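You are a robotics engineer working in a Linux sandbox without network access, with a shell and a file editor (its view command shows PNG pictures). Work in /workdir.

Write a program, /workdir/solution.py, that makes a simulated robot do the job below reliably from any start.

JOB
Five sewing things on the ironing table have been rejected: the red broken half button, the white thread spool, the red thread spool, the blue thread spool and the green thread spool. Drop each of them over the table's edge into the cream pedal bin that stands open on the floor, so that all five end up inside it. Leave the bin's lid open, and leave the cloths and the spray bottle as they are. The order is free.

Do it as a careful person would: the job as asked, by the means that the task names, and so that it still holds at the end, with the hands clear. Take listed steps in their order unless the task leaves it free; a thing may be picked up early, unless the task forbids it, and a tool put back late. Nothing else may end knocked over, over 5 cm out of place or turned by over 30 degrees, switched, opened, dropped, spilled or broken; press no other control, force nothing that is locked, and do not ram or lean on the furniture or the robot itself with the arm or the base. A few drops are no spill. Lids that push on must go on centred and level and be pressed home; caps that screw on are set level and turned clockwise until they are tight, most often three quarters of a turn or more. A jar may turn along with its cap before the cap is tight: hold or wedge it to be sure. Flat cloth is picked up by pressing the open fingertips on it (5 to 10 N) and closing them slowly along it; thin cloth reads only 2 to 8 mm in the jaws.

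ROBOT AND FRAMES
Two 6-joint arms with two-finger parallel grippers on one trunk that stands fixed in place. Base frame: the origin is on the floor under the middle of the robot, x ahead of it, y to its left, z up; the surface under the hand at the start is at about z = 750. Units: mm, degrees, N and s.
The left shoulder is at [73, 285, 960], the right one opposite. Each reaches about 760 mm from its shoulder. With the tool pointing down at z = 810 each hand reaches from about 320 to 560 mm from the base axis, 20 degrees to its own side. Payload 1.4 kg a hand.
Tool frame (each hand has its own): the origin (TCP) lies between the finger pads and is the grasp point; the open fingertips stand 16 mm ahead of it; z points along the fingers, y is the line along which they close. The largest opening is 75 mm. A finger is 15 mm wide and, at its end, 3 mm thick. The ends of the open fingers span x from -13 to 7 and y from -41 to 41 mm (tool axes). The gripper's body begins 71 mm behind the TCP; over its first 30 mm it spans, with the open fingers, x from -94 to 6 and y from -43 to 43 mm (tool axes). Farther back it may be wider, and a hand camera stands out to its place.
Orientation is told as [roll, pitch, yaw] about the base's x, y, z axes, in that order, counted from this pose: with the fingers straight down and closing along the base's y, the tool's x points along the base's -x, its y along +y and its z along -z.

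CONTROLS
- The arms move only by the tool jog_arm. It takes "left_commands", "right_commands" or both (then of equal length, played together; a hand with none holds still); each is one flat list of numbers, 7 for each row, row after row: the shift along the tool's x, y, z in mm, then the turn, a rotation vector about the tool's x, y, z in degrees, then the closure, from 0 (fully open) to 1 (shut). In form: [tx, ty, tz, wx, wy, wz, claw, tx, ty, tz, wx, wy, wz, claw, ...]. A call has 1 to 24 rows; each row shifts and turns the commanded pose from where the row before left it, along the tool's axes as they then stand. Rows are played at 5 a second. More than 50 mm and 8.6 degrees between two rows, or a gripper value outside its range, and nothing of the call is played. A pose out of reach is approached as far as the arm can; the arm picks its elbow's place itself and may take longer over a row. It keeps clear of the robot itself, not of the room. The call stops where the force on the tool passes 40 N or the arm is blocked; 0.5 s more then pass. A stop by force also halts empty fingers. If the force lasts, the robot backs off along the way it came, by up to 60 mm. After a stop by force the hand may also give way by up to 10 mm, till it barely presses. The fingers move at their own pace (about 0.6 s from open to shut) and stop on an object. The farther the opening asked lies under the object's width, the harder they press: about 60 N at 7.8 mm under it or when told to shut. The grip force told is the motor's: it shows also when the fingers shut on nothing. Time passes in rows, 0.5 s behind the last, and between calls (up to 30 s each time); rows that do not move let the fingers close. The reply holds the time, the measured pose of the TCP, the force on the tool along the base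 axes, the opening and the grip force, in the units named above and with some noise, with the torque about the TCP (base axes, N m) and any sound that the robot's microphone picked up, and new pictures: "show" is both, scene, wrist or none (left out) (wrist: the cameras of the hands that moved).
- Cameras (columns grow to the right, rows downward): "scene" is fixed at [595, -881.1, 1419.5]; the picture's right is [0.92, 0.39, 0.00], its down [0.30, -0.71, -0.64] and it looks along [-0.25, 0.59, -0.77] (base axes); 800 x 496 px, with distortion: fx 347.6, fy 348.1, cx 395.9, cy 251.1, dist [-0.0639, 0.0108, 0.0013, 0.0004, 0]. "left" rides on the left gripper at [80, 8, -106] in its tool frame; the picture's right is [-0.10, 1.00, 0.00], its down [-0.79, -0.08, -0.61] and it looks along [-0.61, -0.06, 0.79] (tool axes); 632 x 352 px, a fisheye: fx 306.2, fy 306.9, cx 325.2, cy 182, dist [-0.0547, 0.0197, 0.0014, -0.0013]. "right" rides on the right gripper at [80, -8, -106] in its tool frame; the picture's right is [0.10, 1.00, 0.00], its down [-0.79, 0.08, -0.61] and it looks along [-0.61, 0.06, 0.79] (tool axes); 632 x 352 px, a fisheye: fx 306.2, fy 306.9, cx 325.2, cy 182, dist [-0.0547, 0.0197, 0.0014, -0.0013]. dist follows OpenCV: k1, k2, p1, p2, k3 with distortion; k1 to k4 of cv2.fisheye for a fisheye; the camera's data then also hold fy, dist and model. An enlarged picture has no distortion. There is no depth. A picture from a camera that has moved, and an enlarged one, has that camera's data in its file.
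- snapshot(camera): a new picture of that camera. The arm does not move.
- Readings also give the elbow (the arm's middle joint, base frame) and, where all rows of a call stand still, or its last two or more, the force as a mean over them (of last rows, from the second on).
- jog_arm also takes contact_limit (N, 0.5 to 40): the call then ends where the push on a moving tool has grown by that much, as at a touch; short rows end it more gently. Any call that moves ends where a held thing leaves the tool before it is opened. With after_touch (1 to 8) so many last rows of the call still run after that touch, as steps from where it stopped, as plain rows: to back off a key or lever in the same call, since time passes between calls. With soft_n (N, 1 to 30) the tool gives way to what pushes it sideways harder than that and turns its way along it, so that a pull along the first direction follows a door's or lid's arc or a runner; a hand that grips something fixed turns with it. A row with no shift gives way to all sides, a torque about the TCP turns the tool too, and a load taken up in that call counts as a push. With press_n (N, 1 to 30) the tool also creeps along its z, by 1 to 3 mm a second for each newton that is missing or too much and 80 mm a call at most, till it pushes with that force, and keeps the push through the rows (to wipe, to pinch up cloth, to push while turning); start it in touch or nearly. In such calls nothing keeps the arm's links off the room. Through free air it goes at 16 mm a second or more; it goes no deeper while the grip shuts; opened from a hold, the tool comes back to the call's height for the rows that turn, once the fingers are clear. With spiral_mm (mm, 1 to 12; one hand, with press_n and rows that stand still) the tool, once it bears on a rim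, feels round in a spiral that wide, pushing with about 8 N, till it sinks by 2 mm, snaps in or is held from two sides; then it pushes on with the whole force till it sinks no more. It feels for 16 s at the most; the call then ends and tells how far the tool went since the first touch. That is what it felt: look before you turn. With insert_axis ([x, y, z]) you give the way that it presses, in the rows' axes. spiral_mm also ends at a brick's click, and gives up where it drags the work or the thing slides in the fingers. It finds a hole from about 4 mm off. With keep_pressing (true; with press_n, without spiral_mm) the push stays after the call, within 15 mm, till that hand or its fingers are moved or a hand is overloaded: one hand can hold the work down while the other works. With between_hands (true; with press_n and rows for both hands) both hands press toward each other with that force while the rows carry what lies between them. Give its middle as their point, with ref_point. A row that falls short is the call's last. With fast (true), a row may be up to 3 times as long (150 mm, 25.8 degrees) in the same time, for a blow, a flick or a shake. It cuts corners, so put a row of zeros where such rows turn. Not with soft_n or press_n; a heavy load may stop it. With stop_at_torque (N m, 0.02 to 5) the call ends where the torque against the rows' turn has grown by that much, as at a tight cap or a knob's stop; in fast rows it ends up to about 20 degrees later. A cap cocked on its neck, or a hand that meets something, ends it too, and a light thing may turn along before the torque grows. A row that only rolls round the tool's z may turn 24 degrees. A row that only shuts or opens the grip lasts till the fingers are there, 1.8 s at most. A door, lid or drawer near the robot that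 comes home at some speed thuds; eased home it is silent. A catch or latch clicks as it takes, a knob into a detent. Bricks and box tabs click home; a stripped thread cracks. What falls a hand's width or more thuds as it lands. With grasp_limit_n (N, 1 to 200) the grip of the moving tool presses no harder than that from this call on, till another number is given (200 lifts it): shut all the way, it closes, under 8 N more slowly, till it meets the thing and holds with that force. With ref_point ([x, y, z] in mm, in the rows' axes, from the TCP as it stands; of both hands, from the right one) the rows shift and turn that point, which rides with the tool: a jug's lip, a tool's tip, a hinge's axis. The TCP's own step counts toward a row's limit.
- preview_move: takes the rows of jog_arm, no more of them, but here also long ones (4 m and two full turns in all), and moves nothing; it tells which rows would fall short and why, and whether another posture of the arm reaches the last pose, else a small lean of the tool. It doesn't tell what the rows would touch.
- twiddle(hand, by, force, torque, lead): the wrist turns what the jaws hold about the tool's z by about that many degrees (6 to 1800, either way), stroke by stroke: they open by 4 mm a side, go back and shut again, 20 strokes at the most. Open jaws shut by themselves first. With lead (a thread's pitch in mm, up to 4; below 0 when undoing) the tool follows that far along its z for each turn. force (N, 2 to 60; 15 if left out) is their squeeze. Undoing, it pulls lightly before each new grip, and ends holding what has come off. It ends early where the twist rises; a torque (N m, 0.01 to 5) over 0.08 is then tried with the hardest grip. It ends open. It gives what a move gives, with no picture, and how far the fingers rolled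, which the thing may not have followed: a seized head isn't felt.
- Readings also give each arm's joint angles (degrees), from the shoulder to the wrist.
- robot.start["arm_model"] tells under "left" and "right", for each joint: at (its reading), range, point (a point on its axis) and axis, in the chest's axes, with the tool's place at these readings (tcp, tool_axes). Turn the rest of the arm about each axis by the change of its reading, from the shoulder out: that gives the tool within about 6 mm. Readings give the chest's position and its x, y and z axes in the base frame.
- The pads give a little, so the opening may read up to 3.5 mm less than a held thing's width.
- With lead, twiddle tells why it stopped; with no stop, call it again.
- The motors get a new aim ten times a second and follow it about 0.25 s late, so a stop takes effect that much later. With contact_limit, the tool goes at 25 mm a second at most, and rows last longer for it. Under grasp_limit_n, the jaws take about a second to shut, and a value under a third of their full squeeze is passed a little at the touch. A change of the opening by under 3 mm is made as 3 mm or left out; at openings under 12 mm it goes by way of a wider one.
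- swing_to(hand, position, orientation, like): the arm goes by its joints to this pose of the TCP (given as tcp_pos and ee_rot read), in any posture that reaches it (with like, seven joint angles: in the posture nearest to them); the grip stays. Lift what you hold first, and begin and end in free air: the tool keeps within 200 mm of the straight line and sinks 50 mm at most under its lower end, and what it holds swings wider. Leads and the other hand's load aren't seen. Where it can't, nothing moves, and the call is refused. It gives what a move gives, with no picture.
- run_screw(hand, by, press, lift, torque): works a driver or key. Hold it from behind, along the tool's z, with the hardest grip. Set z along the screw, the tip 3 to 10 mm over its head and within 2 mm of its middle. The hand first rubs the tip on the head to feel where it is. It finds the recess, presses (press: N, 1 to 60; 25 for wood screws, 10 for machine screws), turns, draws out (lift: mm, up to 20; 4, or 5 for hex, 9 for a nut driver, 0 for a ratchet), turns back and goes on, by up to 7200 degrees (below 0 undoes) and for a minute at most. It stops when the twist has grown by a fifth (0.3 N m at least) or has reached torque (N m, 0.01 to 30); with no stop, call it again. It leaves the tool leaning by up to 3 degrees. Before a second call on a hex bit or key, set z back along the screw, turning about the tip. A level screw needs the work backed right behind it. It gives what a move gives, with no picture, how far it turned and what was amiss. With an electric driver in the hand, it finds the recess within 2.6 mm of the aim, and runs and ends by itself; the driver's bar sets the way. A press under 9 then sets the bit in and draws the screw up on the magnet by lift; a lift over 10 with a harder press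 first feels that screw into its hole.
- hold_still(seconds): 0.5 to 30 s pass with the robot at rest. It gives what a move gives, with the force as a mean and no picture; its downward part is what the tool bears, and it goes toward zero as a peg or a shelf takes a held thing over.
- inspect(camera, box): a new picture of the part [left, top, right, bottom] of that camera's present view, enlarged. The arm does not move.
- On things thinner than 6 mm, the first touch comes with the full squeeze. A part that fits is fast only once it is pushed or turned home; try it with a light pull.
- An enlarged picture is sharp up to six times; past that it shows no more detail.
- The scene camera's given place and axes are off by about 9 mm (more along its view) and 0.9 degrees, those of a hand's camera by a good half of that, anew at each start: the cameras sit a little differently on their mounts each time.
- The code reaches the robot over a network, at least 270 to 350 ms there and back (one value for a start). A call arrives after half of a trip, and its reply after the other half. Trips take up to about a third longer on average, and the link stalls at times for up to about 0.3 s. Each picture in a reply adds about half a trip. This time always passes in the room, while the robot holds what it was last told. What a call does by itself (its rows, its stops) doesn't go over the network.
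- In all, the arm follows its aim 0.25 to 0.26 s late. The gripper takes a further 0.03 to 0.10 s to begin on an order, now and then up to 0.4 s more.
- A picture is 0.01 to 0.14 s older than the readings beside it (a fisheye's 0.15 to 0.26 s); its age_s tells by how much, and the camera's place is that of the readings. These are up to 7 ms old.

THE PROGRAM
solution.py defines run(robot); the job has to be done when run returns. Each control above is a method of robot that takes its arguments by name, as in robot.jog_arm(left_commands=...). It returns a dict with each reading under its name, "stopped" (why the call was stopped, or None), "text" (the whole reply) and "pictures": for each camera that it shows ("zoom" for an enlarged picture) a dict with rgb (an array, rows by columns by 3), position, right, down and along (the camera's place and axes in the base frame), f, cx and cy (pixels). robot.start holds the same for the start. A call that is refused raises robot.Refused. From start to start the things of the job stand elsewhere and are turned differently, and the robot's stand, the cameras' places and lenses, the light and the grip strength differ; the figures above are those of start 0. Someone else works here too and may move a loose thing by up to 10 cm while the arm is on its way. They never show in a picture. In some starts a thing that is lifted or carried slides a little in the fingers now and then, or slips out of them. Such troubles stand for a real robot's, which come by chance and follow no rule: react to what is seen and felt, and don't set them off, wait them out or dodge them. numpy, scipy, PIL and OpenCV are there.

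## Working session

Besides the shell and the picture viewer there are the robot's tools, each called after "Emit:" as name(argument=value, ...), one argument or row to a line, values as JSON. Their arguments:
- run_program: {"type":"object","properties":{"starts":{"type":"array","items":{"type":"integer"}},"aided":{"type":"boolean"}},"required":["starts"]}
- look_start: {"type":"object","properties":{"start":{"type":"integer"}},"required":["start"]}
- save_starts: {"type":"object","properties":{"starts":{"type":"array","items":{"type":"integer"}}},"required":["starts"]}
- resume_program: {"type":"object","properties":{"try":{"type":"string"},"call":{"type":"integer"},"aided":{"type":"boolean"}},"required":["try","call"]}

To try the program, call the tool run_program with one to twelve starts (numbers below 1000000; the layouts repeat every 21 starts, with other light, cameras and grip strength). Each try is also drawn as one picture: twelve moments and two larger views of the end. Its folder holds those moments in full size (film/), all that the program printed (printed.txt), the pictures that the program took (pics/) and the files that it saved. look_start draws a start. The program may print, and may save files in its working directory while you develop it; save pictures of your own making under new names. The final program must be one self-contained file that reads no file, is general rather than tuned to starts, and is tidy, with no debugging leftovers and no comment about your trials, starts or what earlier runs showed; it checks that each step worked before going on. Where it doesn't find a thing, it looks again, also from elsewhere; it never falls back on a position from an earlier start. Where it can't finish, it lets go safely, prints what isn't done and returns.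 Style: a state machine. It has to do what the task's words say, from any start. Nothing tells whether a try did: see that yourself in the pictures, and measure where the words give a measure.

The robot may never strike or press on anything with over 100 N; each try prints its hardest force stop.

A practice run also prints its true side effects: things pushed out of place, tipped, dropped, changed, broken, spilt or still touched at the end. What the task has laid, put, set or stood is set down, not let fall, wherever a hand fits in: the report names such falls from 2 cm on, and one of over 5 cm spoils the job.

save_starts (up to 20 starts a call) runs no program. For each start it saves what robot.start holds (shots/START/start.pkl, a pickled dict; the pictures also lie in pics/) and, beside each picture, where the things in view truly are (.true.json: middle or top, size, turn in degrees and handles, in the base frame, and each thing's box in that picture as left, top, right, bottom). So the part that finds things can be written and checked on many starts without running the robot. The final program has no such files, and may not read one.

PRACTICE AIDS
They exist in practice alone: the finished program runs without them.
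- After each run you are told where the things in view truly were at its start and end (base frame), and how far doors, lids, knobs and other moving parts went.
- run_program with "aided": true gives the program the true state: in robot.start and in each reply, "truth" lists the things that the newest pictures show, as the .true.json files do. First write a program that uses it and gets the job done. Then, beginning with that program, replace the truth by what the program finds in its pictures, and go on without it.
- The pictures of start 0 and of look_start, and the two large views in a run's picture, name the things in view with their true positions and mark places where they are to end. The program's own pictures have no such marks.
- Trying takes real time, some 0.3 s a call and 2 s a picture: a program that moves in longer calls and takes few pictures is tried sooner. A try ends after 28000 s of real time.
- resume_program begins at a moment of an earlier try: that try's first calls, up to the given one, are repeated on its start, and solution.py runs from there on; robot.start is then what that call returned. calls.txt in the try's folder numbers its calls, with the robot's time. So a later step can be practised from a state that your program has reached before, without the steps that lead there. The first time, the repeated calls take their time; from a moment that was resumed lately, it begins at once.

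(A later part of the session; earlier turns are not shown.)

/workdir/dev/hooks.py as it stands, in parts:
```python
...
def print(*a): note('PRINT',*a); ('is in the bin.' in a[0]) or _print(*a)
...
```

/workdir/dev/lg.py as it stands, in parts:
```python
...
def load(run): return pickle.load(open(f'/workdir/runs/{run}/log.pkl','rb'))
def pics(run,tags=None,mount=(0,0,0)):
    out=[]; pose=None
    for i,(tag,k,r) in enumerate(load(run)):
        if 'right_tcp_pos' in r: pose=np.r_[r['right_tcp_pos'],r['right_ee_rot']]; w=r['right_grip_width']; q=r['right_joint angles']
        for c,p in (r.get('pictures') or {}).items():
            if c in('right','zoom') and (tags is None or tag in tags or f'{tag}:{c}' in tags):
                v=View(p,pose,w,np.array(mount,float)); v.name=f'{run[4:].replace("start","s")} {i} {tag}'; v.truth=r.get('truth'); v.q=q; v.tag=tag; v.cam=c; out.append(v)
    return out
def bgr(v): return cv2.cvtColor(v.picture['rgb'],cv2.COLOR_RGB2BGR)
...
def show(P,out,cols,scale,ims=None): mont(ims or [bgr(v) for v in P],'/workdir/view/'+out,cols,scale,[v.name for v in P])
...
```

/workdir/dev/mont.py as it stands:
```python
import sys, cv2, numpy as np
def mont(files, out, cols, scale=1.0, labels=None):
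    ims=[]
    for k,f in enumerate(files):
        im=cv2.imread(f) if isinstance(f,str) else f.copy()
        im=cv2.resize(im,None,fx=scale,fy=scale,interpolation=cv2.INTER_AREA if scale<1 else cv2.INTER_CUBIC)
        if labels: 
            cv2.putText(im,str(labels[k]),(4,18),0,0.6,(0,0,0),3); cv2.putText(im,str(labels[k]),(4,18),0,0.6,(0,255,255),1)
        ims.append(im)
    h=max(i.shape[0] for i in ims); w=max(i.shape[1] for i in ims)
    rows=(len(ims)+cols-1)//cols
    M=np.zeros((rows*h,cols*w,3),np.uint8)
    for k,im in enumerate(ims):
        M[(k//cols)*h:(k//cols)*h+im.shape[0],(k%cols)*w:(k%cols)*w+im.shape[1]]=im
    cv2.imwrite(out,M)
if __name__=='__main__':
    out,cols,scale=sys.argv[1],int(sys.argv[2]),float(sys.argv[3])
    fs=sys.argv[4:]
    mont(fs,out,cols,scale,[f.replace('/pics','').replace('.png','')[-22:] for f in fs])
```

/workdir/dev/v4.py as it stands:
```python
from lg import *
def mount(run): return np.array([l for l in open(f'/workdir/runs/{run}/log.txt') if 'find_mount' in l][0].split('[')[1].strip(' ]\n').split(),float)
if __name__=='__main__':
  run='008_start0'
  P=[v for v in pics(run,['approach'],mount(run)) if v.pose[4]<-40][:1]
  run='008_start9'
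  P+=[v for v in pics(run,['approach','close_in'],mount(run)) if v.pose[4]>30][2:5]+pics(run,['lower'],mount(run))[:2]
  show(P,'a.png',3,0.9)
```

```bash
cd /workdir; tail -7 runs/011_start6/log.txt | cut -c1-250; echo; grep -v "snapshot\|inspect$" runs/011_start12/log.txt | sed -n 18,112p | cut -c1-170
```

```text
   #87 t=172.5 [478.9 -33.2 783.8  -2.8 -11.3  67.9] F [5.3, 3.2, -1.8] w 25.6  
   #88 t=173.9 [478.8 -33.2 783.8  -2.8 -11.3  67.9] F [5.5, 3.2, -0.7] w 25.6  
   #89 t=176.2 [469.1 -42.3 834.5  -1.7  -9.8  67.5] F [-1.9, -0.5, -2.5] w 25.6  
   #90 t=177.8 [507.5 -15.8 850.6  -8.3  -8.6  68.4] F [-9.6, -7.1, -2.8] w 25.6  {'right hand out of reach, approached as far as the arm can': 'row 4 (row 4: joint 4 at its end (1 is at the shoulder); short by 3.0 mm and 7.0 degrees)'}
   #91 t=179.3 [529.2  -1.1 832.8 -11.3 -12.8  68.9] F [-27.3, -19.8, -10.0] w 69.6  
   #92 t=182.2 [509.4 -18.8 787.1  -7.4  -6.3  68.2] F [9.8, 7.0, -1.3] w 69.6  
   #93 t=183.9 [493.  -29.7 769.8  -4.7  -2.1  68. ] F [-3.7, -3.2, -4.2] w 69.6 stopped in row 3 (right hand): the force on the tool passed its limit at 40 N (the readings are from after the stop); the commanded pose is now the measured one {'right 

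  > find_bottle [ 348. -450.  908.] 0.59
  > fit rim_outline [ 266. -694.  345.] -> r[ 263.1 -684.9  356.7] t0 s0.77
  > find_rim ('r[ 263.1 -684.9  356.7] t0 s0.77', 1.0)
  > find_bottle [ 348. -456.  908.] 0.37
   #11 t=21.5 [ 244.6 -397.3 1013.9    0.3    0.1  -27.8] F [-2.9, 1.1, -1.5] w 75.0  
  > find_bottle [ 354. -456.  908.] 0.56
STATE search
   #13 t=23.6 [ 244.6 -398.  1013.8    0.3    0.1  -27.9] F [-2.5, 1.1, -2.1] w 75.0  
  > find_bottle [ 354. -459.  908.] 0.56
  > find_spools ['s[ 368.8 -313.4  810.3] t0 s0.55', 's[455.9 -50.7 787.2] t-0 s0.44', 's[ 414.6 -152.6  794.1] t-0 s0.43', 's[366.4 -63.6 786.9] t-0 s0.41']
  > button_guesses [[ 403.5  -24.   753. ] [ 381.  -310.5  753. ] [ 384.  -418.5  753. ]]
  > fit button_outline [403.5 -24.  753. ] -> b[417.   -2.  727.2] t23 s0.39
  > fit button_outline [ 381.  -310.5  753. ] -> b[ 369.  -313.4  778.7] t169 s0.36
  > fit button_outline [ 384.  -418.5  753. ] -> b[ 372.3 -410.9  766.5] t325 s0.17
   #18 t=31.3 [ 259.1 -248.2 1012.7    0.2    0.2   14.4] F [-2.8, -1.8, -2.3] w 75.0  
  > find_spools ['s[ 350.3 -281.   809.4] t-0 s0.61', 's[ 391.2 -128.   805.4] t1 s0.49', 's[353.  -27.4 785.5] t-1 s0.38']
  > button_guesses [[ 361.5 -271.5  753. ] [ 360.  -384.   753. ] [ 381.  -514.5  753. ]]
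  > fit button_outline [ 361.5 -271.5  753. ] -> b[ 352.4 -275.3  769.8] t141 s0.29
  > fit button_outline [ 360. -384.  753.] -> b[ 355.3 -379.4  762.7] t321 s0.18
  > fit button_outline [ 381.  -514.5  753. ] -> b[ 384.2 -516.7  742. ] t76 s0.13
   #23 t=38.7 [ 206.2 -152.8 1013.9    0.2    0.1   49.7] F [-2.6, -2.3, -3.5] w 75.0  
  > find_spools ['s[ 328.6 -267.4  795.5] t-0 s0.58', 's[406.1 -22.4 800.1] t-0 s0.46', 's[325.3 -26.3 793.3] t0 s0.41']
  > button_guesses [[ 334.5 -259.5  753. ] [ 366.    19.5  753. ] [ 435.   -25.5  753. ]]
  > fit button_outline [ 334.5 -259.5  753. ] -> b[ 320.3 -262.   779. ] t137 s0.40
  > fit button_outline [366.   19.5 753. ] -> b[354.5  15.7 761.5] t35 s0.71
STATE approach
  > plan_grasp [-0.8 -5.7 33.8]
   #27 t=45.8 [343.1   9.6 895.3  -0.3  -6.1  34. ] F [-7.2, -8.0, -2.3] w 36.0  
  > find_spools ['s[389.  -22.9 795.7] t1 s0.63', 's[308.4 -29.6 793.7] t-1 s0.59', 's[ 357.5 -112.2  785.4] t-0 s0.38']
  > button_guesses [[ 345.    16.5  753. ] [ 739.5 -231.   753. ] [ 327.   -31.5  753. ]]
  > fit button_outline [345.   16.5 753. ] -> b[340.7  14.5 753.4] t35 s0.79
  > plan_grasp [-0.9 -8.4 34.6]
   #30 t=51.1 [336.1  11.4 828.6  -0.6  -8.6  34.5] F [2.8, 1.6, 1.5] w 36.0  
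  > find_spools ['s[306.4 -35.4 793.4] t0 s0.73', 's[389.4 -28.2 792.6] t-0 s0.66', 's[ 355.5 -117.9  784.4] t-0 s0.60']
  > button_guesses [[ 343.5   12.   753. ] [ 361.5 -148.5  753. ] [ 333.   -36.   753. ]]
  > fit button_outline [343.5  12.  753. ] -> b[337.8   7.8 757. ] t36 s0.68
STATE straddle_button
   #33 t=57.7 [337.5  11.8 784.   -0.5  -8.8  34.4] F [-0.2, 0.2, 1.2] w 36.0  
  > fit button_outline [337.8   7.8 757. ] -> b[338.    2.9 755.6] t36 s0.61
   #36 t=62.2 [337.2   2.5 767.9  -0.7  -8.6  34.5] F [-3.2, -2.3, 5.5] w 36.0  
  > fit button_outline [338.    2.9 755.6] -> b[338.7   0.9 755.7] t35 s0.60
STATE grip
   #39 t=69.5 [337.4   2.2 767.9  -0.8  -8.6  34.7] F [-3.2, -1.7, 6.6] w 34.1  
   #40 t=70.8 [337.4   2.2 767.9  -0.8  -8.6  34.7] F [-3.1, -1.3, 6.0] w 34.1  
   #41 t=72.3 [336.8   3.  767.9  -1.   -8.7  35. ] F [-2.5, 1.0, 5.4] w 32.2  
   #42 t=73.7 [336.7   3.6 767.8  -1.2  -8.7  35.2] F [-3.7, -0.9, 4.7] w 31.2  
   #43 t=75.0 [336.7   3.7 767.8  -1.1  -8.7  35.3] F [-2.6, -0.1, 4.9] w 30.9  
SETBACK the fingers caught more than the red half button
STATE recover
   #44 t=76.1 [335.4   5.2 768.2  -0.5  -8.7  35.3] F [-2.8, -1.0, 5.9] w 35.9  
   #45 t=78.5 [328.6   0.5 820.7  -0.8  -7.1  34.9] F [0.9, 0.1, -2.3] w 36.0  
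STATE search
   #46 t=82.4 [ 243.2 -399.2 1015.5   -0.5    0.1  -28.2] F [-3.2, 3.1, -4.1] w 75.0  
  > find_bottle [ 354. -459.  908.] 0.55
  > find_spools ['s[ 367.5 -314.1  812.7] t-0 s0.54', 's[453.9 -54.7 791.1] t1 s0.43', 's[ 413.2 -154.6  797. ] t-1 s0.41', 's[366.7 -64.6 788.7] t-0 s0.38']
  > button_guesses [[ 405.   -24.   753. ] [ 381.  -310.5  753. ] [ 384.  -418.5  753. ]]
  > fit button_outline [405. -24. 753.] -> b[419.5  -0.4 725.5] t27 s0.40
  > fit button_outline [ 381.  -310.5  753. ] -> b[ 360.8 -316.   794.9] t175 s0.39
  > fit button_outline [ 384.  -418.5  753. ] -> b[ 393.3 -421.1  738.5] t324 s0.17
   #51 t=90.3 [ 261.2 -245.6 1014.6    0.2   -0.1   14.6] F [-2.0, -1.5, -1.9] w 75.0  
  > find_spools ['s[ 350.4 -280.7  809.1] t-0 s0.61', 's[ 392.4 -126.8  803.1] t-0 s0.52', 's[353.1 -27.3 785.2] t-0 s0.38']
  > button_guesses [[ 364.5 -270.   753. ] [ 379.5 -511.5  753. ] [ 360.  -384.   753. ]]
  > fit button_outline [ 364.5 -270.   753. ] -> b[ 351.3 -275.2  770.8] t135 s0.29
  > fit button_outline [ 379.5 -511.5  753. ] -> b[ 394.  -528.2  720.2] t77 s0.11
  > fit button_outline [ 360. -384.  753.] -> b[ 369.3 -388.8  739.2] t308 s0.20
   #56 t=97.8 [ 207.8 -153.1 1014.5    0.1   -0.2   49.5] F [-2.4, -1.8, -0.5] w 75.0  
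  > find_spools ['s[ 328.  -267.3  797.4] t1 s0.59', 's[405.  -23.1 801.9] t0 s0.46', 's[325.8 -25.5 792.3] t-0 s0.43']
  > button_guesses [[ 334.5 -259.5  753. ] [ 366.    21.   753. ] [ 414.   -48.   753. ]]
  > fit button_outline [ 334.5 -259.5  753. ] -> b[ 318.6 -261.5  784.6] t139 s0.40
  > fit button_outline [366.  21. 753.] -> b[353.7  14.7 763.6] t35 s0.70
STATE approach
  > plan_grasp [-0.8 -5.8 33.9]
   #60 t=104.9 [344.5   7.5 895.2  -0.7  -6.1  33.8] F [-2.8, -1.9, -0.4] w 39.0  
  > find_spools ['s[310.  -28.1 793.8] t1 s0.63', 's[390.7 -21.5 795.6] t-0 s0.63', 's[ 359.3 -110.8  784.5] t0 s0.40']
  > button_guesses [[ 346.5   18.   753. ] [ 324.   -34.5  753. ] [ 739.5 -234.   753. ]]
  > fit button_outline [346.5  18.  753. ] -> b[341.1  14.3 753.6] t35 s0.78
  > plan_grasp [-0.9 -7.2 34. ]
   #63 t=110.2 [337.1  14.6 830.   -0.6  -7.7  33.9] F [2.1, 1.3, 1.9] w 36.0  
  > find_spools ['s[306.2 -35.  792.8] t-1 s0.70', 's[389.4 -27.8 791.5] t0 s0.68', 's[ 355.2 -117.5  783.8] t-0 s0.60']
  > button_guesses [[ 343.5   12.   753. ] [ 361.5 -148.5  753. ] [ 621.   -64.5  753. ]]
  > fit button_outline [343.5  12.  753. ] -> b[337.5   7.9 756.6] t36 s0.70
STATE straddle_button
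   #66 t=117.0 [338.   10.2 781.9  -0.6  -7.9  33.9] F [-0.2, 0.2, 2.2] w 36.0  
  > fit button_outline [337.5   7.9 756.6] -> b[326.2   1.9 759.5] t147 s0.12
SETBACK the red half button is not between the fingers
STATE recover
   #69 t=119.4 [338.   10.1 781.8  -0.6  -7.9  33.9] F [-0.6, 1.1, 0.9] w 36.0  
   #70 t=121.5 [329.4   2.6 819.9  -1.1  -6.1  34.2] F [-0.2, -0.9, -2.3] w 36.0  
STATE search
   #71 t=125.3 [ 244.1 -400.6 1014.1   -0.1    0.1  -28.1] F [0.7, 1.6, -0.5] w 75.0  
  > find_bottle [ 354. -459.  908.] 0.55
  > find_spools ['s[ 370.6 -314.   807.8] t2 s0.55', 's[453.9 -54.9 790.7] t0 s0.43', 's[ 413.6 -154.9  796.3] t-1 s0.43', 's[368.1 -62.4 785.4] t-0 s0.39']
  > button_guesses [[ 400.5  -57.   753. ] [ 381.  -312.   753. ] [ 384.  -418.5  753. ]]
  > fit button_outline [400.5 -57.  753. ] -> b[392.3 -64.2 759.7] t35 s0.49
STATE approach
```

```bash
cd /workdir/dev; cat > w6.py <<'EOF'
from lg import *
from v4 import mount
L=load('011_start6')
for i in range(88,94):
    tag,k,r=L[i]; print(i,k.get('call'),np.array(k.get('right_commands',[])).reshape(-1,7)[:,:6].sum(0),r['right_joint angles'])
print(L[90][2]['text'][-420:])
run='011_start12'
P=[p for p in pics(run,['straddle_button'],mount(run))]
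print([p.name for p in P])
P=P[2:6]+P[-2:]
ims=[cv2.resize(bgr(p),(632,352)) if p.cam=='right' else cv2.copyMakeBorder(cv2.resize(bgr(p),(352,352)),0,0,0,280,0) for p in P]
show(P,'a.png',2,1.0,ims)
EOF
python w6.py; grep -v "snapshot\|inspect$" ../runs/011_start12/log.txt | tail -42 | head -24| cut -c1-150
```

```text
88 hold_still [0. 0. 0. 0. 0. 0.] [34.0, 58.3, 0.0, 61.8, 49.0, 86.1, -33.3]
89 jog_arm [  3.1   0.5 -55.3  -0.4   1.    0.3] [33.7, 53.5, 0.0, 59.0, 58.5, 86.0, -33.4]
90 jog_arm [-31.5  -0.   49.1  -0.   38.   -1.7] [35.7, 70.5, 0.0, 23.1, 74.6, 92.3, -32.3]
91 jog_arm [0. 0. 0. 0. 0. 0.] [35.7, 72.7, 0.0, 23.4, 67.1, 92.6, -32.3]
92 hold_still [0. 0. 0. 0. 0. 0.] [35.5, 75.1, 0.0, 28.5, 67.1, 92.8, -32.6]
93 jog_arm [ 1.2 -3.8 -6.3 -0.9  2.3 -0.1] [35.5, 76.5, 0.0, 29.6, 69.6, 92.8, -32.5]
force: 25.9
right_joint angles: [35.7, 70.5, 0.0, 23.1, 74.6, 92.3, -32.3]
right_elbow: [278.1, -142.9, 1047.9]
right hand out of reach, approached as far as the arm can: row 4 (row 4: joint 4 at its end (1 is at the shoulder); short by 3.0 mm and 7.0 degrees)
right joints allow a turn about the tool's z of: [0.0, -80.0]
chest position: [0.0, 0.0, 960.1]
chest axes: [[1.0, 0.0, 0.0], [0.0, 1.0, 0.0], [0.0, 0.0, 1.0]]
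['s12 34 straddle_button', 's12 35 straddle_button', 's12 37 straddle_button', 's12 38 straddle_button', 's12 67 straddle_button', 's12 68 straddle_button', 's12 306 straddle_button', 's12 307 straddle_button', 's12 309 straddle_button', 's12 310 straddle_button', 's12 312 straddle_button', 's12 313 straddle_button']
  > fit button_outline [357.  -19.5 753. ] -> b[353.6 -22.7 758.8] t37 s0.78
  > plan_grasp [ -0.    0.  -53.1]
   #302 t=629.9 [360.9 -19.  839.2   0.9   0.2 -53.2] F [0.5, -0.4, 2.8] w 35.8  
  > find_spools []
  > button_guesses [[ 349.5  -24.   753. ] [ 249.  -234.   753. ] [ 357.  -360.   753. ]]
  > fit button_outline [349.5 -24.  753. ] -> b[345.6 -26.3 756.2] t36 s0.72
STATE straddle_button
   #305 t=637.4 [347.8 -23.7 777.8   0.7   0.2 -53.2] F [-0.4, 0.1, 2.1] w 35.8  
  > fit button_outline [345.6 -26.3 756.2] -> b[342.7 -31.8 757.4] t36 s0.63
   #308 t=642.0 [342.1 -31.4 772.4   0.2   0.2 -53. ] F [-4.1, -1.9, 7.2] w 35.8  
  > fit button_outline [342.7 -31.8 757.4] -> b[341.  -35.8 757.8] t34 s0.65
   #311 t=647.0 [344.1 -32.9 772.4   0.    0.3 -53.1] F [-2.9, -2.1, 5.7] w 35.8  
  > fit button_outline [341.  -35.8 757.8] -> b[341.3 -36.  757.6] t36 s0.67
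STATE grip
   #314 t=651.3 [350.3 -28.1 772.1   1.5   0.5 -53.1] F [-1.8, -0.4, 5.0] w 13.8  
   #315 t=652.7 [350.3 -28.1 772.1   1.4   0.5 -53. ] F [-0.5, -0.3, 5.1] w 13.8  
   #316 t=654.2 [350.4 -28.2 772.2   1.5   0.5 -53.1] F [-1.3, -0.9, 3.8] w 13.5  
   #317 t=655.5 [350.4 -28.2 772.2   1.4   0.5 -53.1] F [-0.4, -0.3, 4.3] w 13.5  
   #318 t=658.0 [339.6 -36.  824.9  -1.1   0.5 -53. ] F [0.4, -0.4, -1.8] w 13.5  
STATE carry
   #319 t=663.6 [ 230.1 -392.3  833.7   16.4   -8.8  -93.1] F [-1.7, 4.3, -0.2] w 13.5  
   #320 t=667.1 [ 236.1 -683.7  836.9   -1.4   12.5  -24.4] F [-7.5, 10.4, -1.0] w 13.5  
  > fit rim_outline [ 242. -694.  345.] -> r[ 248.6 -698.1  347. ] t-1 s0.70
  > find_rim ('r[ 248.6 -698.1  347. ] t-1 s0.70', 0.94)
```

View /workdir/view/a.png

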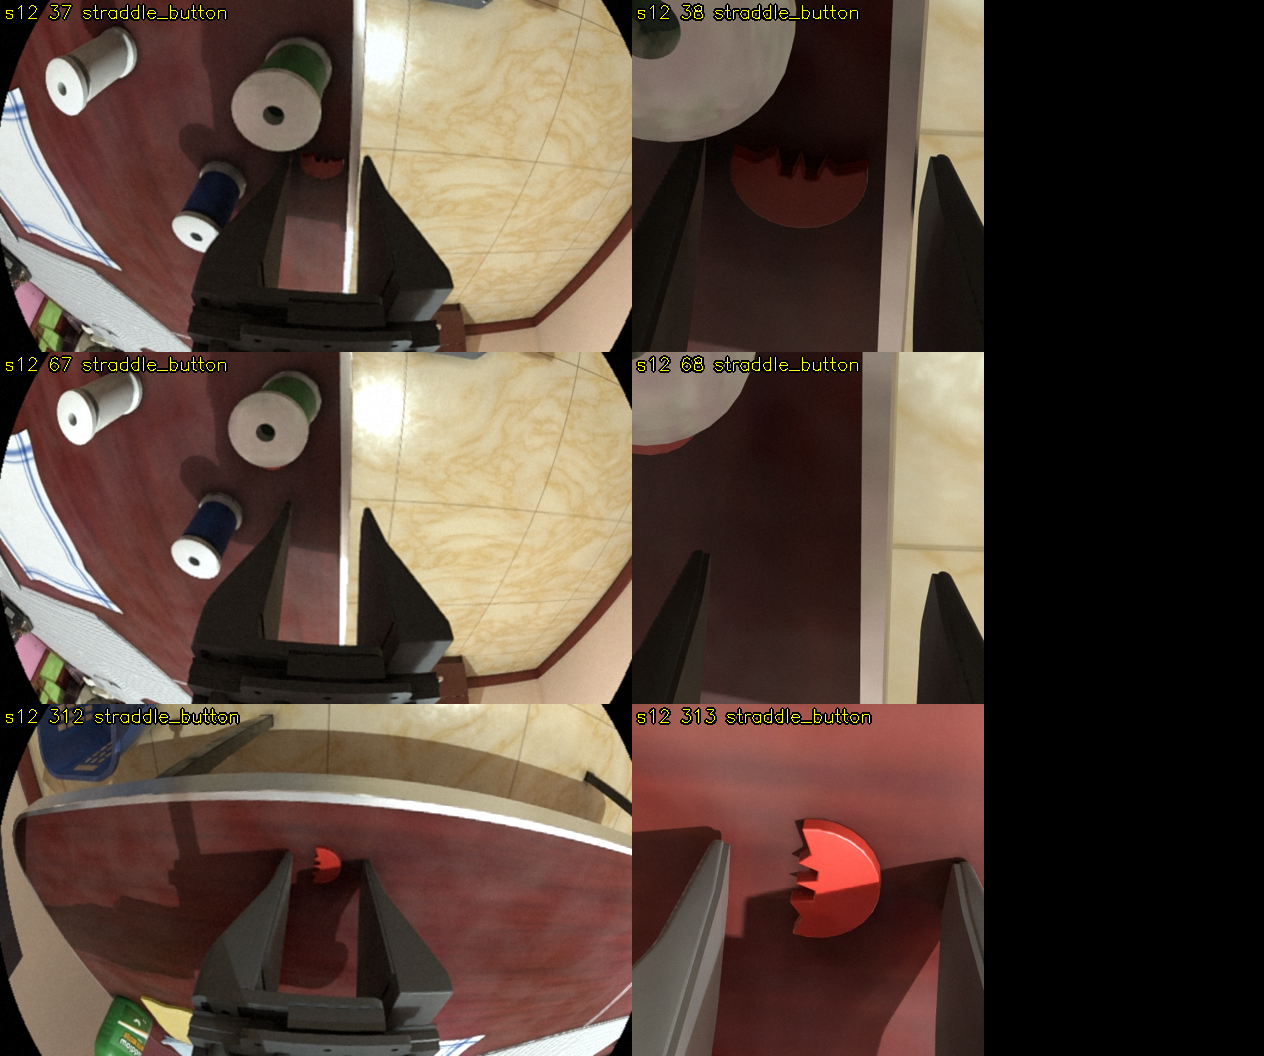

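```bash
cd /workdir; grep -v "snapshot\|inspect$\|find_bottle\|rim\|plan_shaft" runs/011_start12/log.txt | awk '/REAL JOB/,0' | awk '/STATE (carry|lower|release)/{skip=1} /STATE (search|recover)/{skip=0} !skip' | cut -c1-175 | sed -n 6,112p
```

```text
  > find_table_edge [ 611.2 -382.1  750. ] 131 0.37
   #129 t=255.7 [ 237.2 -684.2  837.7   -1.6   12.5  -24.5] F [-2.8, 3.7, 0.4] w 70.3  
  > hinge_votes 64 0.55
  > find_table_edge [ 571.4 -333.6  750. ] 138 0.40
STATE search
   #131 t=262.7 [ 243.5 -400.8 1012.1    0.2   -0.4  -28.4] F [-4.6, 0.4, -2.5] w 75.0  
  > find_spools ['s[ 367.8 -313.4  811.3] t-1 s0.55', 'l[ 413.8 -163.9  768.3] t30 s0.50', 's[367.1 -60.9 784.2] t-0 s0.40']
STATE approach
  > plan_grasp [ 0.   0.  37.9]
   #133 t=269.0 [365.8 -60.4 911.5   0.3  -0.5  37.5] F [-7.5, -7.5, -2.6] w 56.2  
  > fit standing_outline [367.1 -60.9 792. ] -> s[376.3 -35.5 826.5] t-1 s0.32
  > find_spools ['l[ 365.8 -122.7  764.6] t29 s0.66', 'l[409.5  -5.1 747.6] t23 s0.55', 's[316.3 -32.9 797.3] t1 s0.53']
  > plan_grasp [ 0.  -0.  38.5]
   #135 t=273.8 [317.8 -33.3 840.4   0.    0.7  38.5] F [4.2, 3.3, 0.0] w 56.2  
  > fit standing_outline [316.3 -32.9 797.3] -> s[309.1 -38.3 795.5] t-1 s0.63
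  > find_spools ['l[ 359.8 -127.6  760.1] t24 s0.67', 's[309.1 -38.3 795.5] t-1 s0.63']
STATE straddle_spool
   #137 t=278.9 [309.4 -37.3 792.3   0.3  -1.4  38.5] F [0.7, 1.2, 1.1] w 56.2  
   #138 t=280.3 [306.6 -39.6 780.3   0.    0.4  38.5] F [-2.3, -3.4, 1.2] w 56.2  
   #139 t=281.9 [310.  -37.7 780.7  -0.1   0.   38.3] F [1.7, 2.7, -0.7] w 56.2  
  > fit standing_outline [309.1 -38.3 795.5] -> s[306.3 -44.8 796.3] t1 s0.59
   #141 t=284.0 [303.5 -45.  776.8  -0.3   1.2  38.2] F [3.0, 3.1, -1.3] w 56.2  
   #142 t=285.4 [306.2 -45.4 783.5   0.   -0.2  38.9] F [1.5, 1.7, -1.4] w 56.2  
  > fit standing_outline [306.3 -44.8 796.3] -> s[310.1 -44.7 794.4] t-1 s0.55
STATE grip
   #144 t=289.1 [306.3 -45.7 784.6   0.   -0.4  38.9] F [0.5, 1.3, 0.4] w 26.4  
   #145 t=290.4 [306.3 -45.6 784.7   0.   -0.4  38.9] F [1.0, 0.8, 0.6] w 26.4  
   #146 t=291.5 [306.4 -45.6 784.6   0.   -0.4  38.9] F [0.2, 0.4, -0.9] w 26.0  
   #147 t=292.8 [306.4 -45.6 784.6   0.   -0.4  38.9] F [0.6, 1.1, -0.2] w 26.0  
   #148 t=294.9 [308.2 -46.8 835.9  -0.1   1.1  38.6] F [0.8, 0.9, -3.5] w 26.0  
STATE search
   #160 t=326.6 [ 243.1 -400.6 1012.7    0.2    0.1  -28.3] F [-4.3, 1.4, -2.9] w 75.0  
  > find_spools ['s[ 368.4 -313.1  809.7] t-1 s0.55', 'l[ 407.5 -169.1  776.3] t30 s0.50']
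STATE approach
  > plan_grasp [ 0.   0.  29.7]
   #162 t=332.3 [ 406.5 -170.1  902.7    0.4   -0.4   29. ] F [-8.0, -3.8, -2.9] w 52.0  
  > fit lying_outline [ 407.5 -169.1  764. ] -> l[ 384.8 -165.4  774.6] t26 s0.24
  > find_spools ['l[ 382.2 -126.9  761. ] t30 s0.62', 'l[414.  -19.3 770.8] t26 s0.53']
  > plan_grasp [ 0.   0.  29.8]
   #164 t=339.0 [ 385.7 -126.2  831.7    0.6   -0.8   29.6] F [0.6, 0.6, 1.5] w 52.0  
  > fit lying_outline [ 382.2 -126.9  761. ] -> l[ 373.1 -131.7  765.5] t28 s0.59
  > find_spools ['l[ 373.1 -131.7  765.5] t28 s0.59']
STATE straddle_spool
   #166 t=343.9 [ 373.4 -130.8  774.1    0.    -0.4   29.8] F [1.1, -0.4, 1.9] w 52.0  
  > fit lying_outline [ 373.1 -131.7  765.5] -> l[ 372.7 -129.1  755.5] t36 s0.48
   #168 t=346.0 [ 370.2 -132.3  766.    -0.3    0.9   30. ] F [-4.0, -2.7, 4.4] w 51.9  
   #169 t=347.5 [ 370.3 -131.6  765.6   -0.3    0.9   30. ] F [-4.0, -2.7, 5.9] w 51.9  
   #170 t=348.9 [ 370.5 -131.3  765.4   -0.3    1.    30. ] F [0.6, -1.6, 7.6] w 51.7  
  > fit lying_outline [ 372.7 -129.1  755.5] -> l[ 369.5 -136.   763.1] t28 s0.62
   #172 t=351.2 [ 371.1 -133.4  766.    -0.2   -0.5   29.8] F [-3.5, -0.9, 6.8] w 51.9  
   #173 t=352.6 [ 371.1 -133.1  766.5   -0.2   -0.7   29.8] F [3.3, 1.4, 4.4] w 51.9  
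   #174 t=354.0 [ 371.  -133.9  766.7    0.2   -0.6   29.8] F [1.9, 1.8, 2.2] w 51.9  
  > fit lying_outline [ 369.5 -136.   763.1] -> l[ 370.7 -138.5  764. ] t28 s0.65
   #176 t=356.2 [ 371.4 -138.1  767.1    0.3   -0.3   29.7] F [1.1, 2.0, -0.3] w 52.0  
   #177 t=357.6 [ 366.4 -139.8  768.4    0.2    1.    29.8] F [-0.8, 0.2, -0.2] w 52.0  
   #178 t=359.1 [ 367.6 -140.4  768.8    0.1    0.7   29.8] F [0.2, 0.4, -1.9] w 52.0  
  > fit lying_outline [ 370.7 -138.5  764. ] -> l[ 370.5 -139.4  765.8] t28 s0.64
STATE grip
   #180 t=362.6 [ 368.9 -139.9  768.9    0.1    0.5   29.9] F [0.0, 0.2, 0.4] w 25.0  
   #181 t=364.0 [ 369.  -139.9  769.     0.1    0.5   29.9] F [0.5, 0.9, 0.0] w 25.0  
   #182 t=365.5 [ 369.1 -139.9  769.     0.2    0.4   30. ] F [0.4, 1.2, 0.1] w 24.4  
   #183 t=366.9 [ 369.2 -139.9  769.1    0.2    0.4   30. ] F [0.9, 0.8, -0.6] w 24.4  
   #184 t=369.1 [ 367.2 -140.3  826.     0.2    1.    30. ] F [-0.5, 0.0, -2.5] w 24.4  
STATE search
   #196 t=400.9 [ 242.2 -400.4 1010.6    0.3   -0.3  -28.5] F [-5.5, 1.4, -3.7] w 75.0  
  > find_spools ['s[ 368.9 -313.2  809.4] t0 s0.54']
STATE approach
  > plan_grasp [-1.5  2.  -2.4]
   #198 t=408.6 [ 373.4 -309.5  910.4   -1.8    1.6   -2.1] F [-4.6, 0.5, -1.7] w 56.4  
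  > fit standing_outline [ 368.9 -313.2  792. ] -> s[ 344.8 -314.8  790.5] t-1 s0.32
  > find_spools ['s[ 358.  -290.6  797.5] t0 s0.64', 'l[425.5 -44.4 782. ] t26 s0.46']
  > plan_grasp [-1.4  2.  -1.6]
   #200 t=413.0 [ 361.4 -292.7  848.    -1.7    1.4   -1.7] F [-2.8, -1.0, 1.7] w 56.4  
  > fit standing_outline [ 358.  -290.6  797.5] -> s[ 353.  -289.7  793.6] t-1 s0.68
  > find_spools ['s[ 353.  -289.7  793.6] t-1 s0.68', 'l[420.  -40.6 780. ] t27 s0.43']
STATE straddle_spool
   #202 t=417.8 [ 353.1 -286.5  780.9   -1.5    1.8   -1.4] F [-0.2, -0.5, 2.3] w 56.4  
   #203 t=419.2 [ 352.8 -287.8  780.4   -1.1    2.    -1.6] F [-0.2, 0.8, 1.2] w 56.4  
  > fit standing_outline [ 353.  -289.7  793.6] -> s[ 348.3 -294.5  790.9] t1 s0.70
   #205 t=421.2 [ 349.  -294.4  776.6   -1.2    2.2   -1.6] F [2.4, 1.1, 1.3] w 56.4  
  > fit standing_outline [ 348.3 -294.5  790.9] -> s[ 348.6 -295.4  791.2] t-1 s0.66
STATE grip
   #207 t=425.6 [ 347.4 -294.8  774.5   -1.3    2.4   -1.7] F [1.4, 0.5, 1.1] w 25.4  
   #208 t=426.9 [ 347.4 -294.8  774.5   -1.3    2.4   -1.7] F [1.5, 1.2, 1.1] w 25.4  
   #209 t=428.4 [ 347.4 -295.   774.5   -1.3    2.4   -1.7] F [1.6, 0.7, 0.0] w 25.2  
   #210 t=429.8 [ 347.4 -295.   774.5   -1.3    2.4   -1.7] F [1.3, 0.3, 1.4] w 25.2  
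   #211 t=432.1 [ 347.  -293.8  833.1   -1.4    3.    -1.6] F [-1.3, -0.4, -2.8] w 25.2  
STATE search
   #223 t=461.8 [ 243.  -400.6 1011.8    0.2    0.   -28.3] F [-5.1, 1.5, -4.4] w 75.0  
  > find_spools []
   #225 t=466.9 [ 260.6 -247.1 1012.     0.3    0.1   14.7] F [-5.1, -1.0, -4.0] w 75.0  
  > find_spools []
   #227 t=471.7 [ 208.  -152.2 1012.7    0.1   -0.1   49.4] F [-0.1, -3.3, 0.0] w 75.0  
  > find_spools ['l[392.1 -23.8 790.7] t26 s0.44']
STATE approach
  > plan_grasp [ 0.  -0.4 26.1]
   #229 t=476.9 [390.2 -22.3 902.6   0.2  -0.9  26.5] F [-10.6, -6.4, -2.2] w 52.0  
  > fit lying_outline [392.1 -23.8 764. ] -> l[398.9 -15.4 766.2] t23 s0.61
  > find_spools ['l[398.9 -15.4 766.2] t23 s0.61']
  > plan_grasp [ 0.  -1.5 24.4]
   #231 t=483.0 [397.7 -13.3 839.5   0.5  -2.2  24.9] F [-0.5, 0.1, 1.3] w 52.0  
  > fit lying_outline [398.9 -15.4 766.2] -> l[395.1 -19.9 766.3] t23 s0.60
  > find_spools ['l[395.1 -19.9 766.3] t23 s0.60']
STATE straddle_spool
   #233 t=488.3 [395.6 -19.2 773.2   0.   -1.6  24.2] F [-2.2, -1.1, 1.1] w 52.0  
  > fit lying_outline [395.1 -19.9 766.3] -> l[393.2 -25.4 765.3] t23 s0.64
   #235 t=490.4 [394.7 -22.2 769.8   0.3  -1.5  24.2] F [3.2, 4.8, 1.9] w 52.0  
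```

```bash
cd /workdir; grep -v "snapshot\|inspect$\|find_bottle\|rim\|plan_shaft" runs/011_start12/log.txt | awk '/#235 /,/#299 /' | awk '/STATE (carry|lower|release)/{skip=1} /STATE (search|recover)/{skip=0} !skip' | cut -c1-175; cd dev; cat > w6.py <<'EOF'
from lg import *
from v4 import mount
run='011_start12'
P=[p for p in pics(run,['straddle_spool','approach'],mount(run)) if 229<int(p.name.split()[1])<275]
show(P[:9],'a.png',3,0.8)
EOF
python w6.py
```

```text
   #235 t=490.4 [394.7 -22.2 769.8   0.3  -1.5  24.2] F [3.2, 4.8, 1.9] w 52.0  
   #236 t=491.9 [394.3 -22.8 770.3   0.5  -1.8  24.1] F [5.7, 4.8, 1.4] w 52.1  
   #237 t=493.3 [391.9 -27.2 770.1   0.   -1.3  24.6] F [3.0, 5.6, 1.4] w 52.1  
  > fit lying_outline [393.2 -25.4 765.3] -> l[393.7 -26.6 765.9] t24 s0.63
STATE grip
   #239 t=497.4 [388.8 -31.6 770.4  -0.5  -0.6  24.5] F [-1.9, -0.8, 1.9] w 16.4  
   #240 t=498.8 [388.8 -31.6 770.6  -0.5  -0.6  24.5] F [0.8, 1.0, 0.6] w 16.4  
PRINT grip: the fingers missed the blue thread spool
STATE recover
   #241 t=500.0 [389.1 -31.5 770.9  -0.5  -0.6  24.5] F [-0.2, -0.6, 0.3] w 52.4  
   #242 t=502.3 [392.5 -22.5 824.8  -0.4  -0.4  24.6] F [-0.9, -2.1, -2.7] w 52.4  
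STATE search
   #243 t=506.1 [ 244.1 -401.4 1009.7   -0.2    0.6  -28.4] F [-0.4, 3.1, -3.8] w 75.0  
  > find_spools []
   #245 t=511.6 [ 259.6 -248.1 1013.8    0.2   -0.1   14.5] F [-3.3, -2.2, -2.7] w 75.0  
  > find_spools []
   #247 t=516.7 [ 207.6 -152.4 1013.3    0.1   -0.1   49.6] F [0.7, -0.7, 0.2] w 75.0  
  > find_spools ['l[396.3 -22.7 789.2] t25 s0.47']
STATE approach
  > plan_grasp [-0.  -0.8 26.3]
   #249 t=522.2 [393.7 -23.5 903.5   0.3  -1.3  26.8] F [-9.5, -8.0, -2.4] w 51.0  
  > fit lying_outline [396.3 -22.7 764. ] -> l[402.1 -14.8 765.2] t24 s0.61
  > find_spools ['l[402.2 -14.6 764.6] t24 s0.61']
  > plan_grasp [ 0.  -1.8 25.6]
   #251 t=528.9 [403.5 -14.  840.1   0.4  -2.5  25.8] F [1.0, 1.0, 1.1] w 51.0  
  > fit lying_outline [402.2 -14.6 764.6] -> l[399.4 -18.6 762.1] t24 s0.59
  > find_spools ['l[399.4 -18.6 762.1] t24 s0.59']
STATE straddle_spool
   #253 t=534.2 [398.8 -17.2 769.1   0.1  -2.2  25.7] F [-1.8, 0.5, 4.4] w 51.0  
  > fit lying_outline [399.4 -18.6 762.1] -> l[395.3 -25.2 764.7] t24 s0.61
   #255 t=536.3 [396.9 -20.5 769.9   0.4  -2.3  25.4] F [2.7, 4.1, 0.8] w 51.1  
   #256 t=537.8 [396.9 -21.1 769.8   0.5  -2.3  25.4] F [3.7, 4.6, 2.3] w 51.1  
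   #257 t=539.2 [396.6 -21.8 769.6   0.6  -2.5  25.4] F [1.5, 2.9, 0.0] w 51.1  
  > fit lying_outline [395.3 -25.2 764.7] -> l[392.9 -31.4 766.1] t25 s0.61
   #259 t=541.3 [392.2 -32.3 770.2  -0.3  -1.5  25.6] F [5.2, 5.6, 0.1] w 51.0  
   #260 t=542.8 [385.4 -42.  770.1  -1.    0.8  25.5] F [-0.5, 0.5, -0.3] w 51.0  
   #261 t=544.3 [390.6 -35.5 771.3  -0.7  -1.1  26. ] F [5.3, 3.8, -1.8] w 51.0  
  > fit lying_outline [392.9 -31.4 766.1] -> l[396.5 -25.3 767.3] t24 s0.58
   #263 t=546.5 [401.9 -25.6 782.    0.2  -3.4  25.7] F [-6.4, -4.4, 0.0] w 51.0  
   #264 t=547.9 [397.6 -25.5 774.5   0.1  -2.2  25.6] F [0.1, -0.6, 0.9] w 51.0  
  > fit lying_outline [396.5 -25.3 767.3] -> l[394.9 -23.2 765.9] t24 s0.60
STATE grip
   #266 t=551.4 [396.8 -23.9 774.8   0.2  -1.9  25.5] F [-3.4, -4.0, 0.6] w 24.2  
   #267 t=552.8 [396.8 -23.9 774.8   0.2  -1.9  25.5] F [-3.6, -3.2, 0.0] w 24.2  
   #268 t=554.3 [396.8 -23.9 774.8   0.2  -1.9  25.5] F [-2.8, -3.9, 0.6] w 24.2  
   #269 t=555.7 [396.8 -23.9 774.7   0.2  -1.9  25.5] F [-3.3, -2.1, 1.3] w 24.1  
   #270 t=557.9 [391.4 -28.9 823.6  -0.1  -0.6  25.5] F [1.4, 0.7, -3.6] w 24.1  
STATE search
   #282 t=588.9 [ 244.3 -400.7 1015.2    0.3   -0.2  -28.4] F [-4.9, 1.0, -4.2] w 74.8  
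  > find_spools []
  > button_guesses [[ 397.5  -55.5  753. ] [ 384.  -417.   753. ] [ 645.   217.5  753. ]]
  > fit button_outline [397.5 -55.5 753. ] -> b[392.7 -60.1 755.3] t37 s0.57
STATE approach
  > plan_grasp [-0.  -0.  37.2]
   #285 t=595.8 [393.9 -60.6 899.1   0.2  -0.4  36.5] F [-6.4, -5.8, -2.2] w 35.8  
  > find_spools []
  > button_guesses [[ 349.5  -16.5  753. ] [ 531.  -342.   753. ] [ 516.  -322.5  753. ]]
  > fit button_outline [349.5 -16.5 753. ] -> b[346.  -18.4 753.1] t37 s0.73
PRINT approach: the thing is not where it was seen
STATE recover
   #288 t=600.1 [393.9 -60.3 899.1   0.2  -0.4  36.5] F [-5.0, -4.2, -0.5] w 35.8  
STATE search
   #289 t=603.5 [ 245.7 -399.2 1013.1   -0.4    0.4  -28.3] F [2.4, -1.1, 0.9] w 74.8  
  > find_spools []
  > button_guesses [[ 400.5  -55.5  753. ] [ 384.  -418.5  753. ] [ 726.   -90.   753. ]]
  > fit button_outline [400.5 -55.5 753. ] -> b[396.  -58.5 753.6] t36 s0.58
STATE approach
  > plan_grasp [-0.  -0.  36.2]
   #292 t=610.3 [396.7 -56.9 900.2   0.3  -0.8  35.6] F [-6.6, -5.8, -1.5] w 35.8  
  > find_spools []
  > button_guesses [[ 349.5  -15.   753. ] [ 529.5 -339.   753. ] [ 279.   -34.5  753. ]]
  > fit button_outline [349.5 -15.  753. ] -> b[346.  -18.4 753.8] t36 s0.72
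PRINT approach: the thing is not where it was seen
STATE recover
   #295 t=614.5 [396.8 -56.7 900.3   0.3  -0.9  35.6] F [-5.8, -3.8, -1.0] w 35.8  
STATE search
   #296 t=617.9 [ 243.8 -399.1 1010.7   -0.2    1.1  -28.4] F [0.5, 0.9, -1.9] w 74.8  
  > find_spools []
  > button_guesses [[ 399.   -55.5  753. ] [ 382.5 -418.5  753. ] [ 724.5  -90.   753. ]]
  > fit button_outline [399.  -55.5 753. ] -> b[395.5 -59.2 754.1] t36 s0.57
STATE approach
  > plan_grasp [ -0.    0.1 -53.8]
   #299 t=624.5 [400.6 -59.3 897.8   0.6   0.3 -53.7] F [-6.7, -5.3, -1.8] w 35.8  
```

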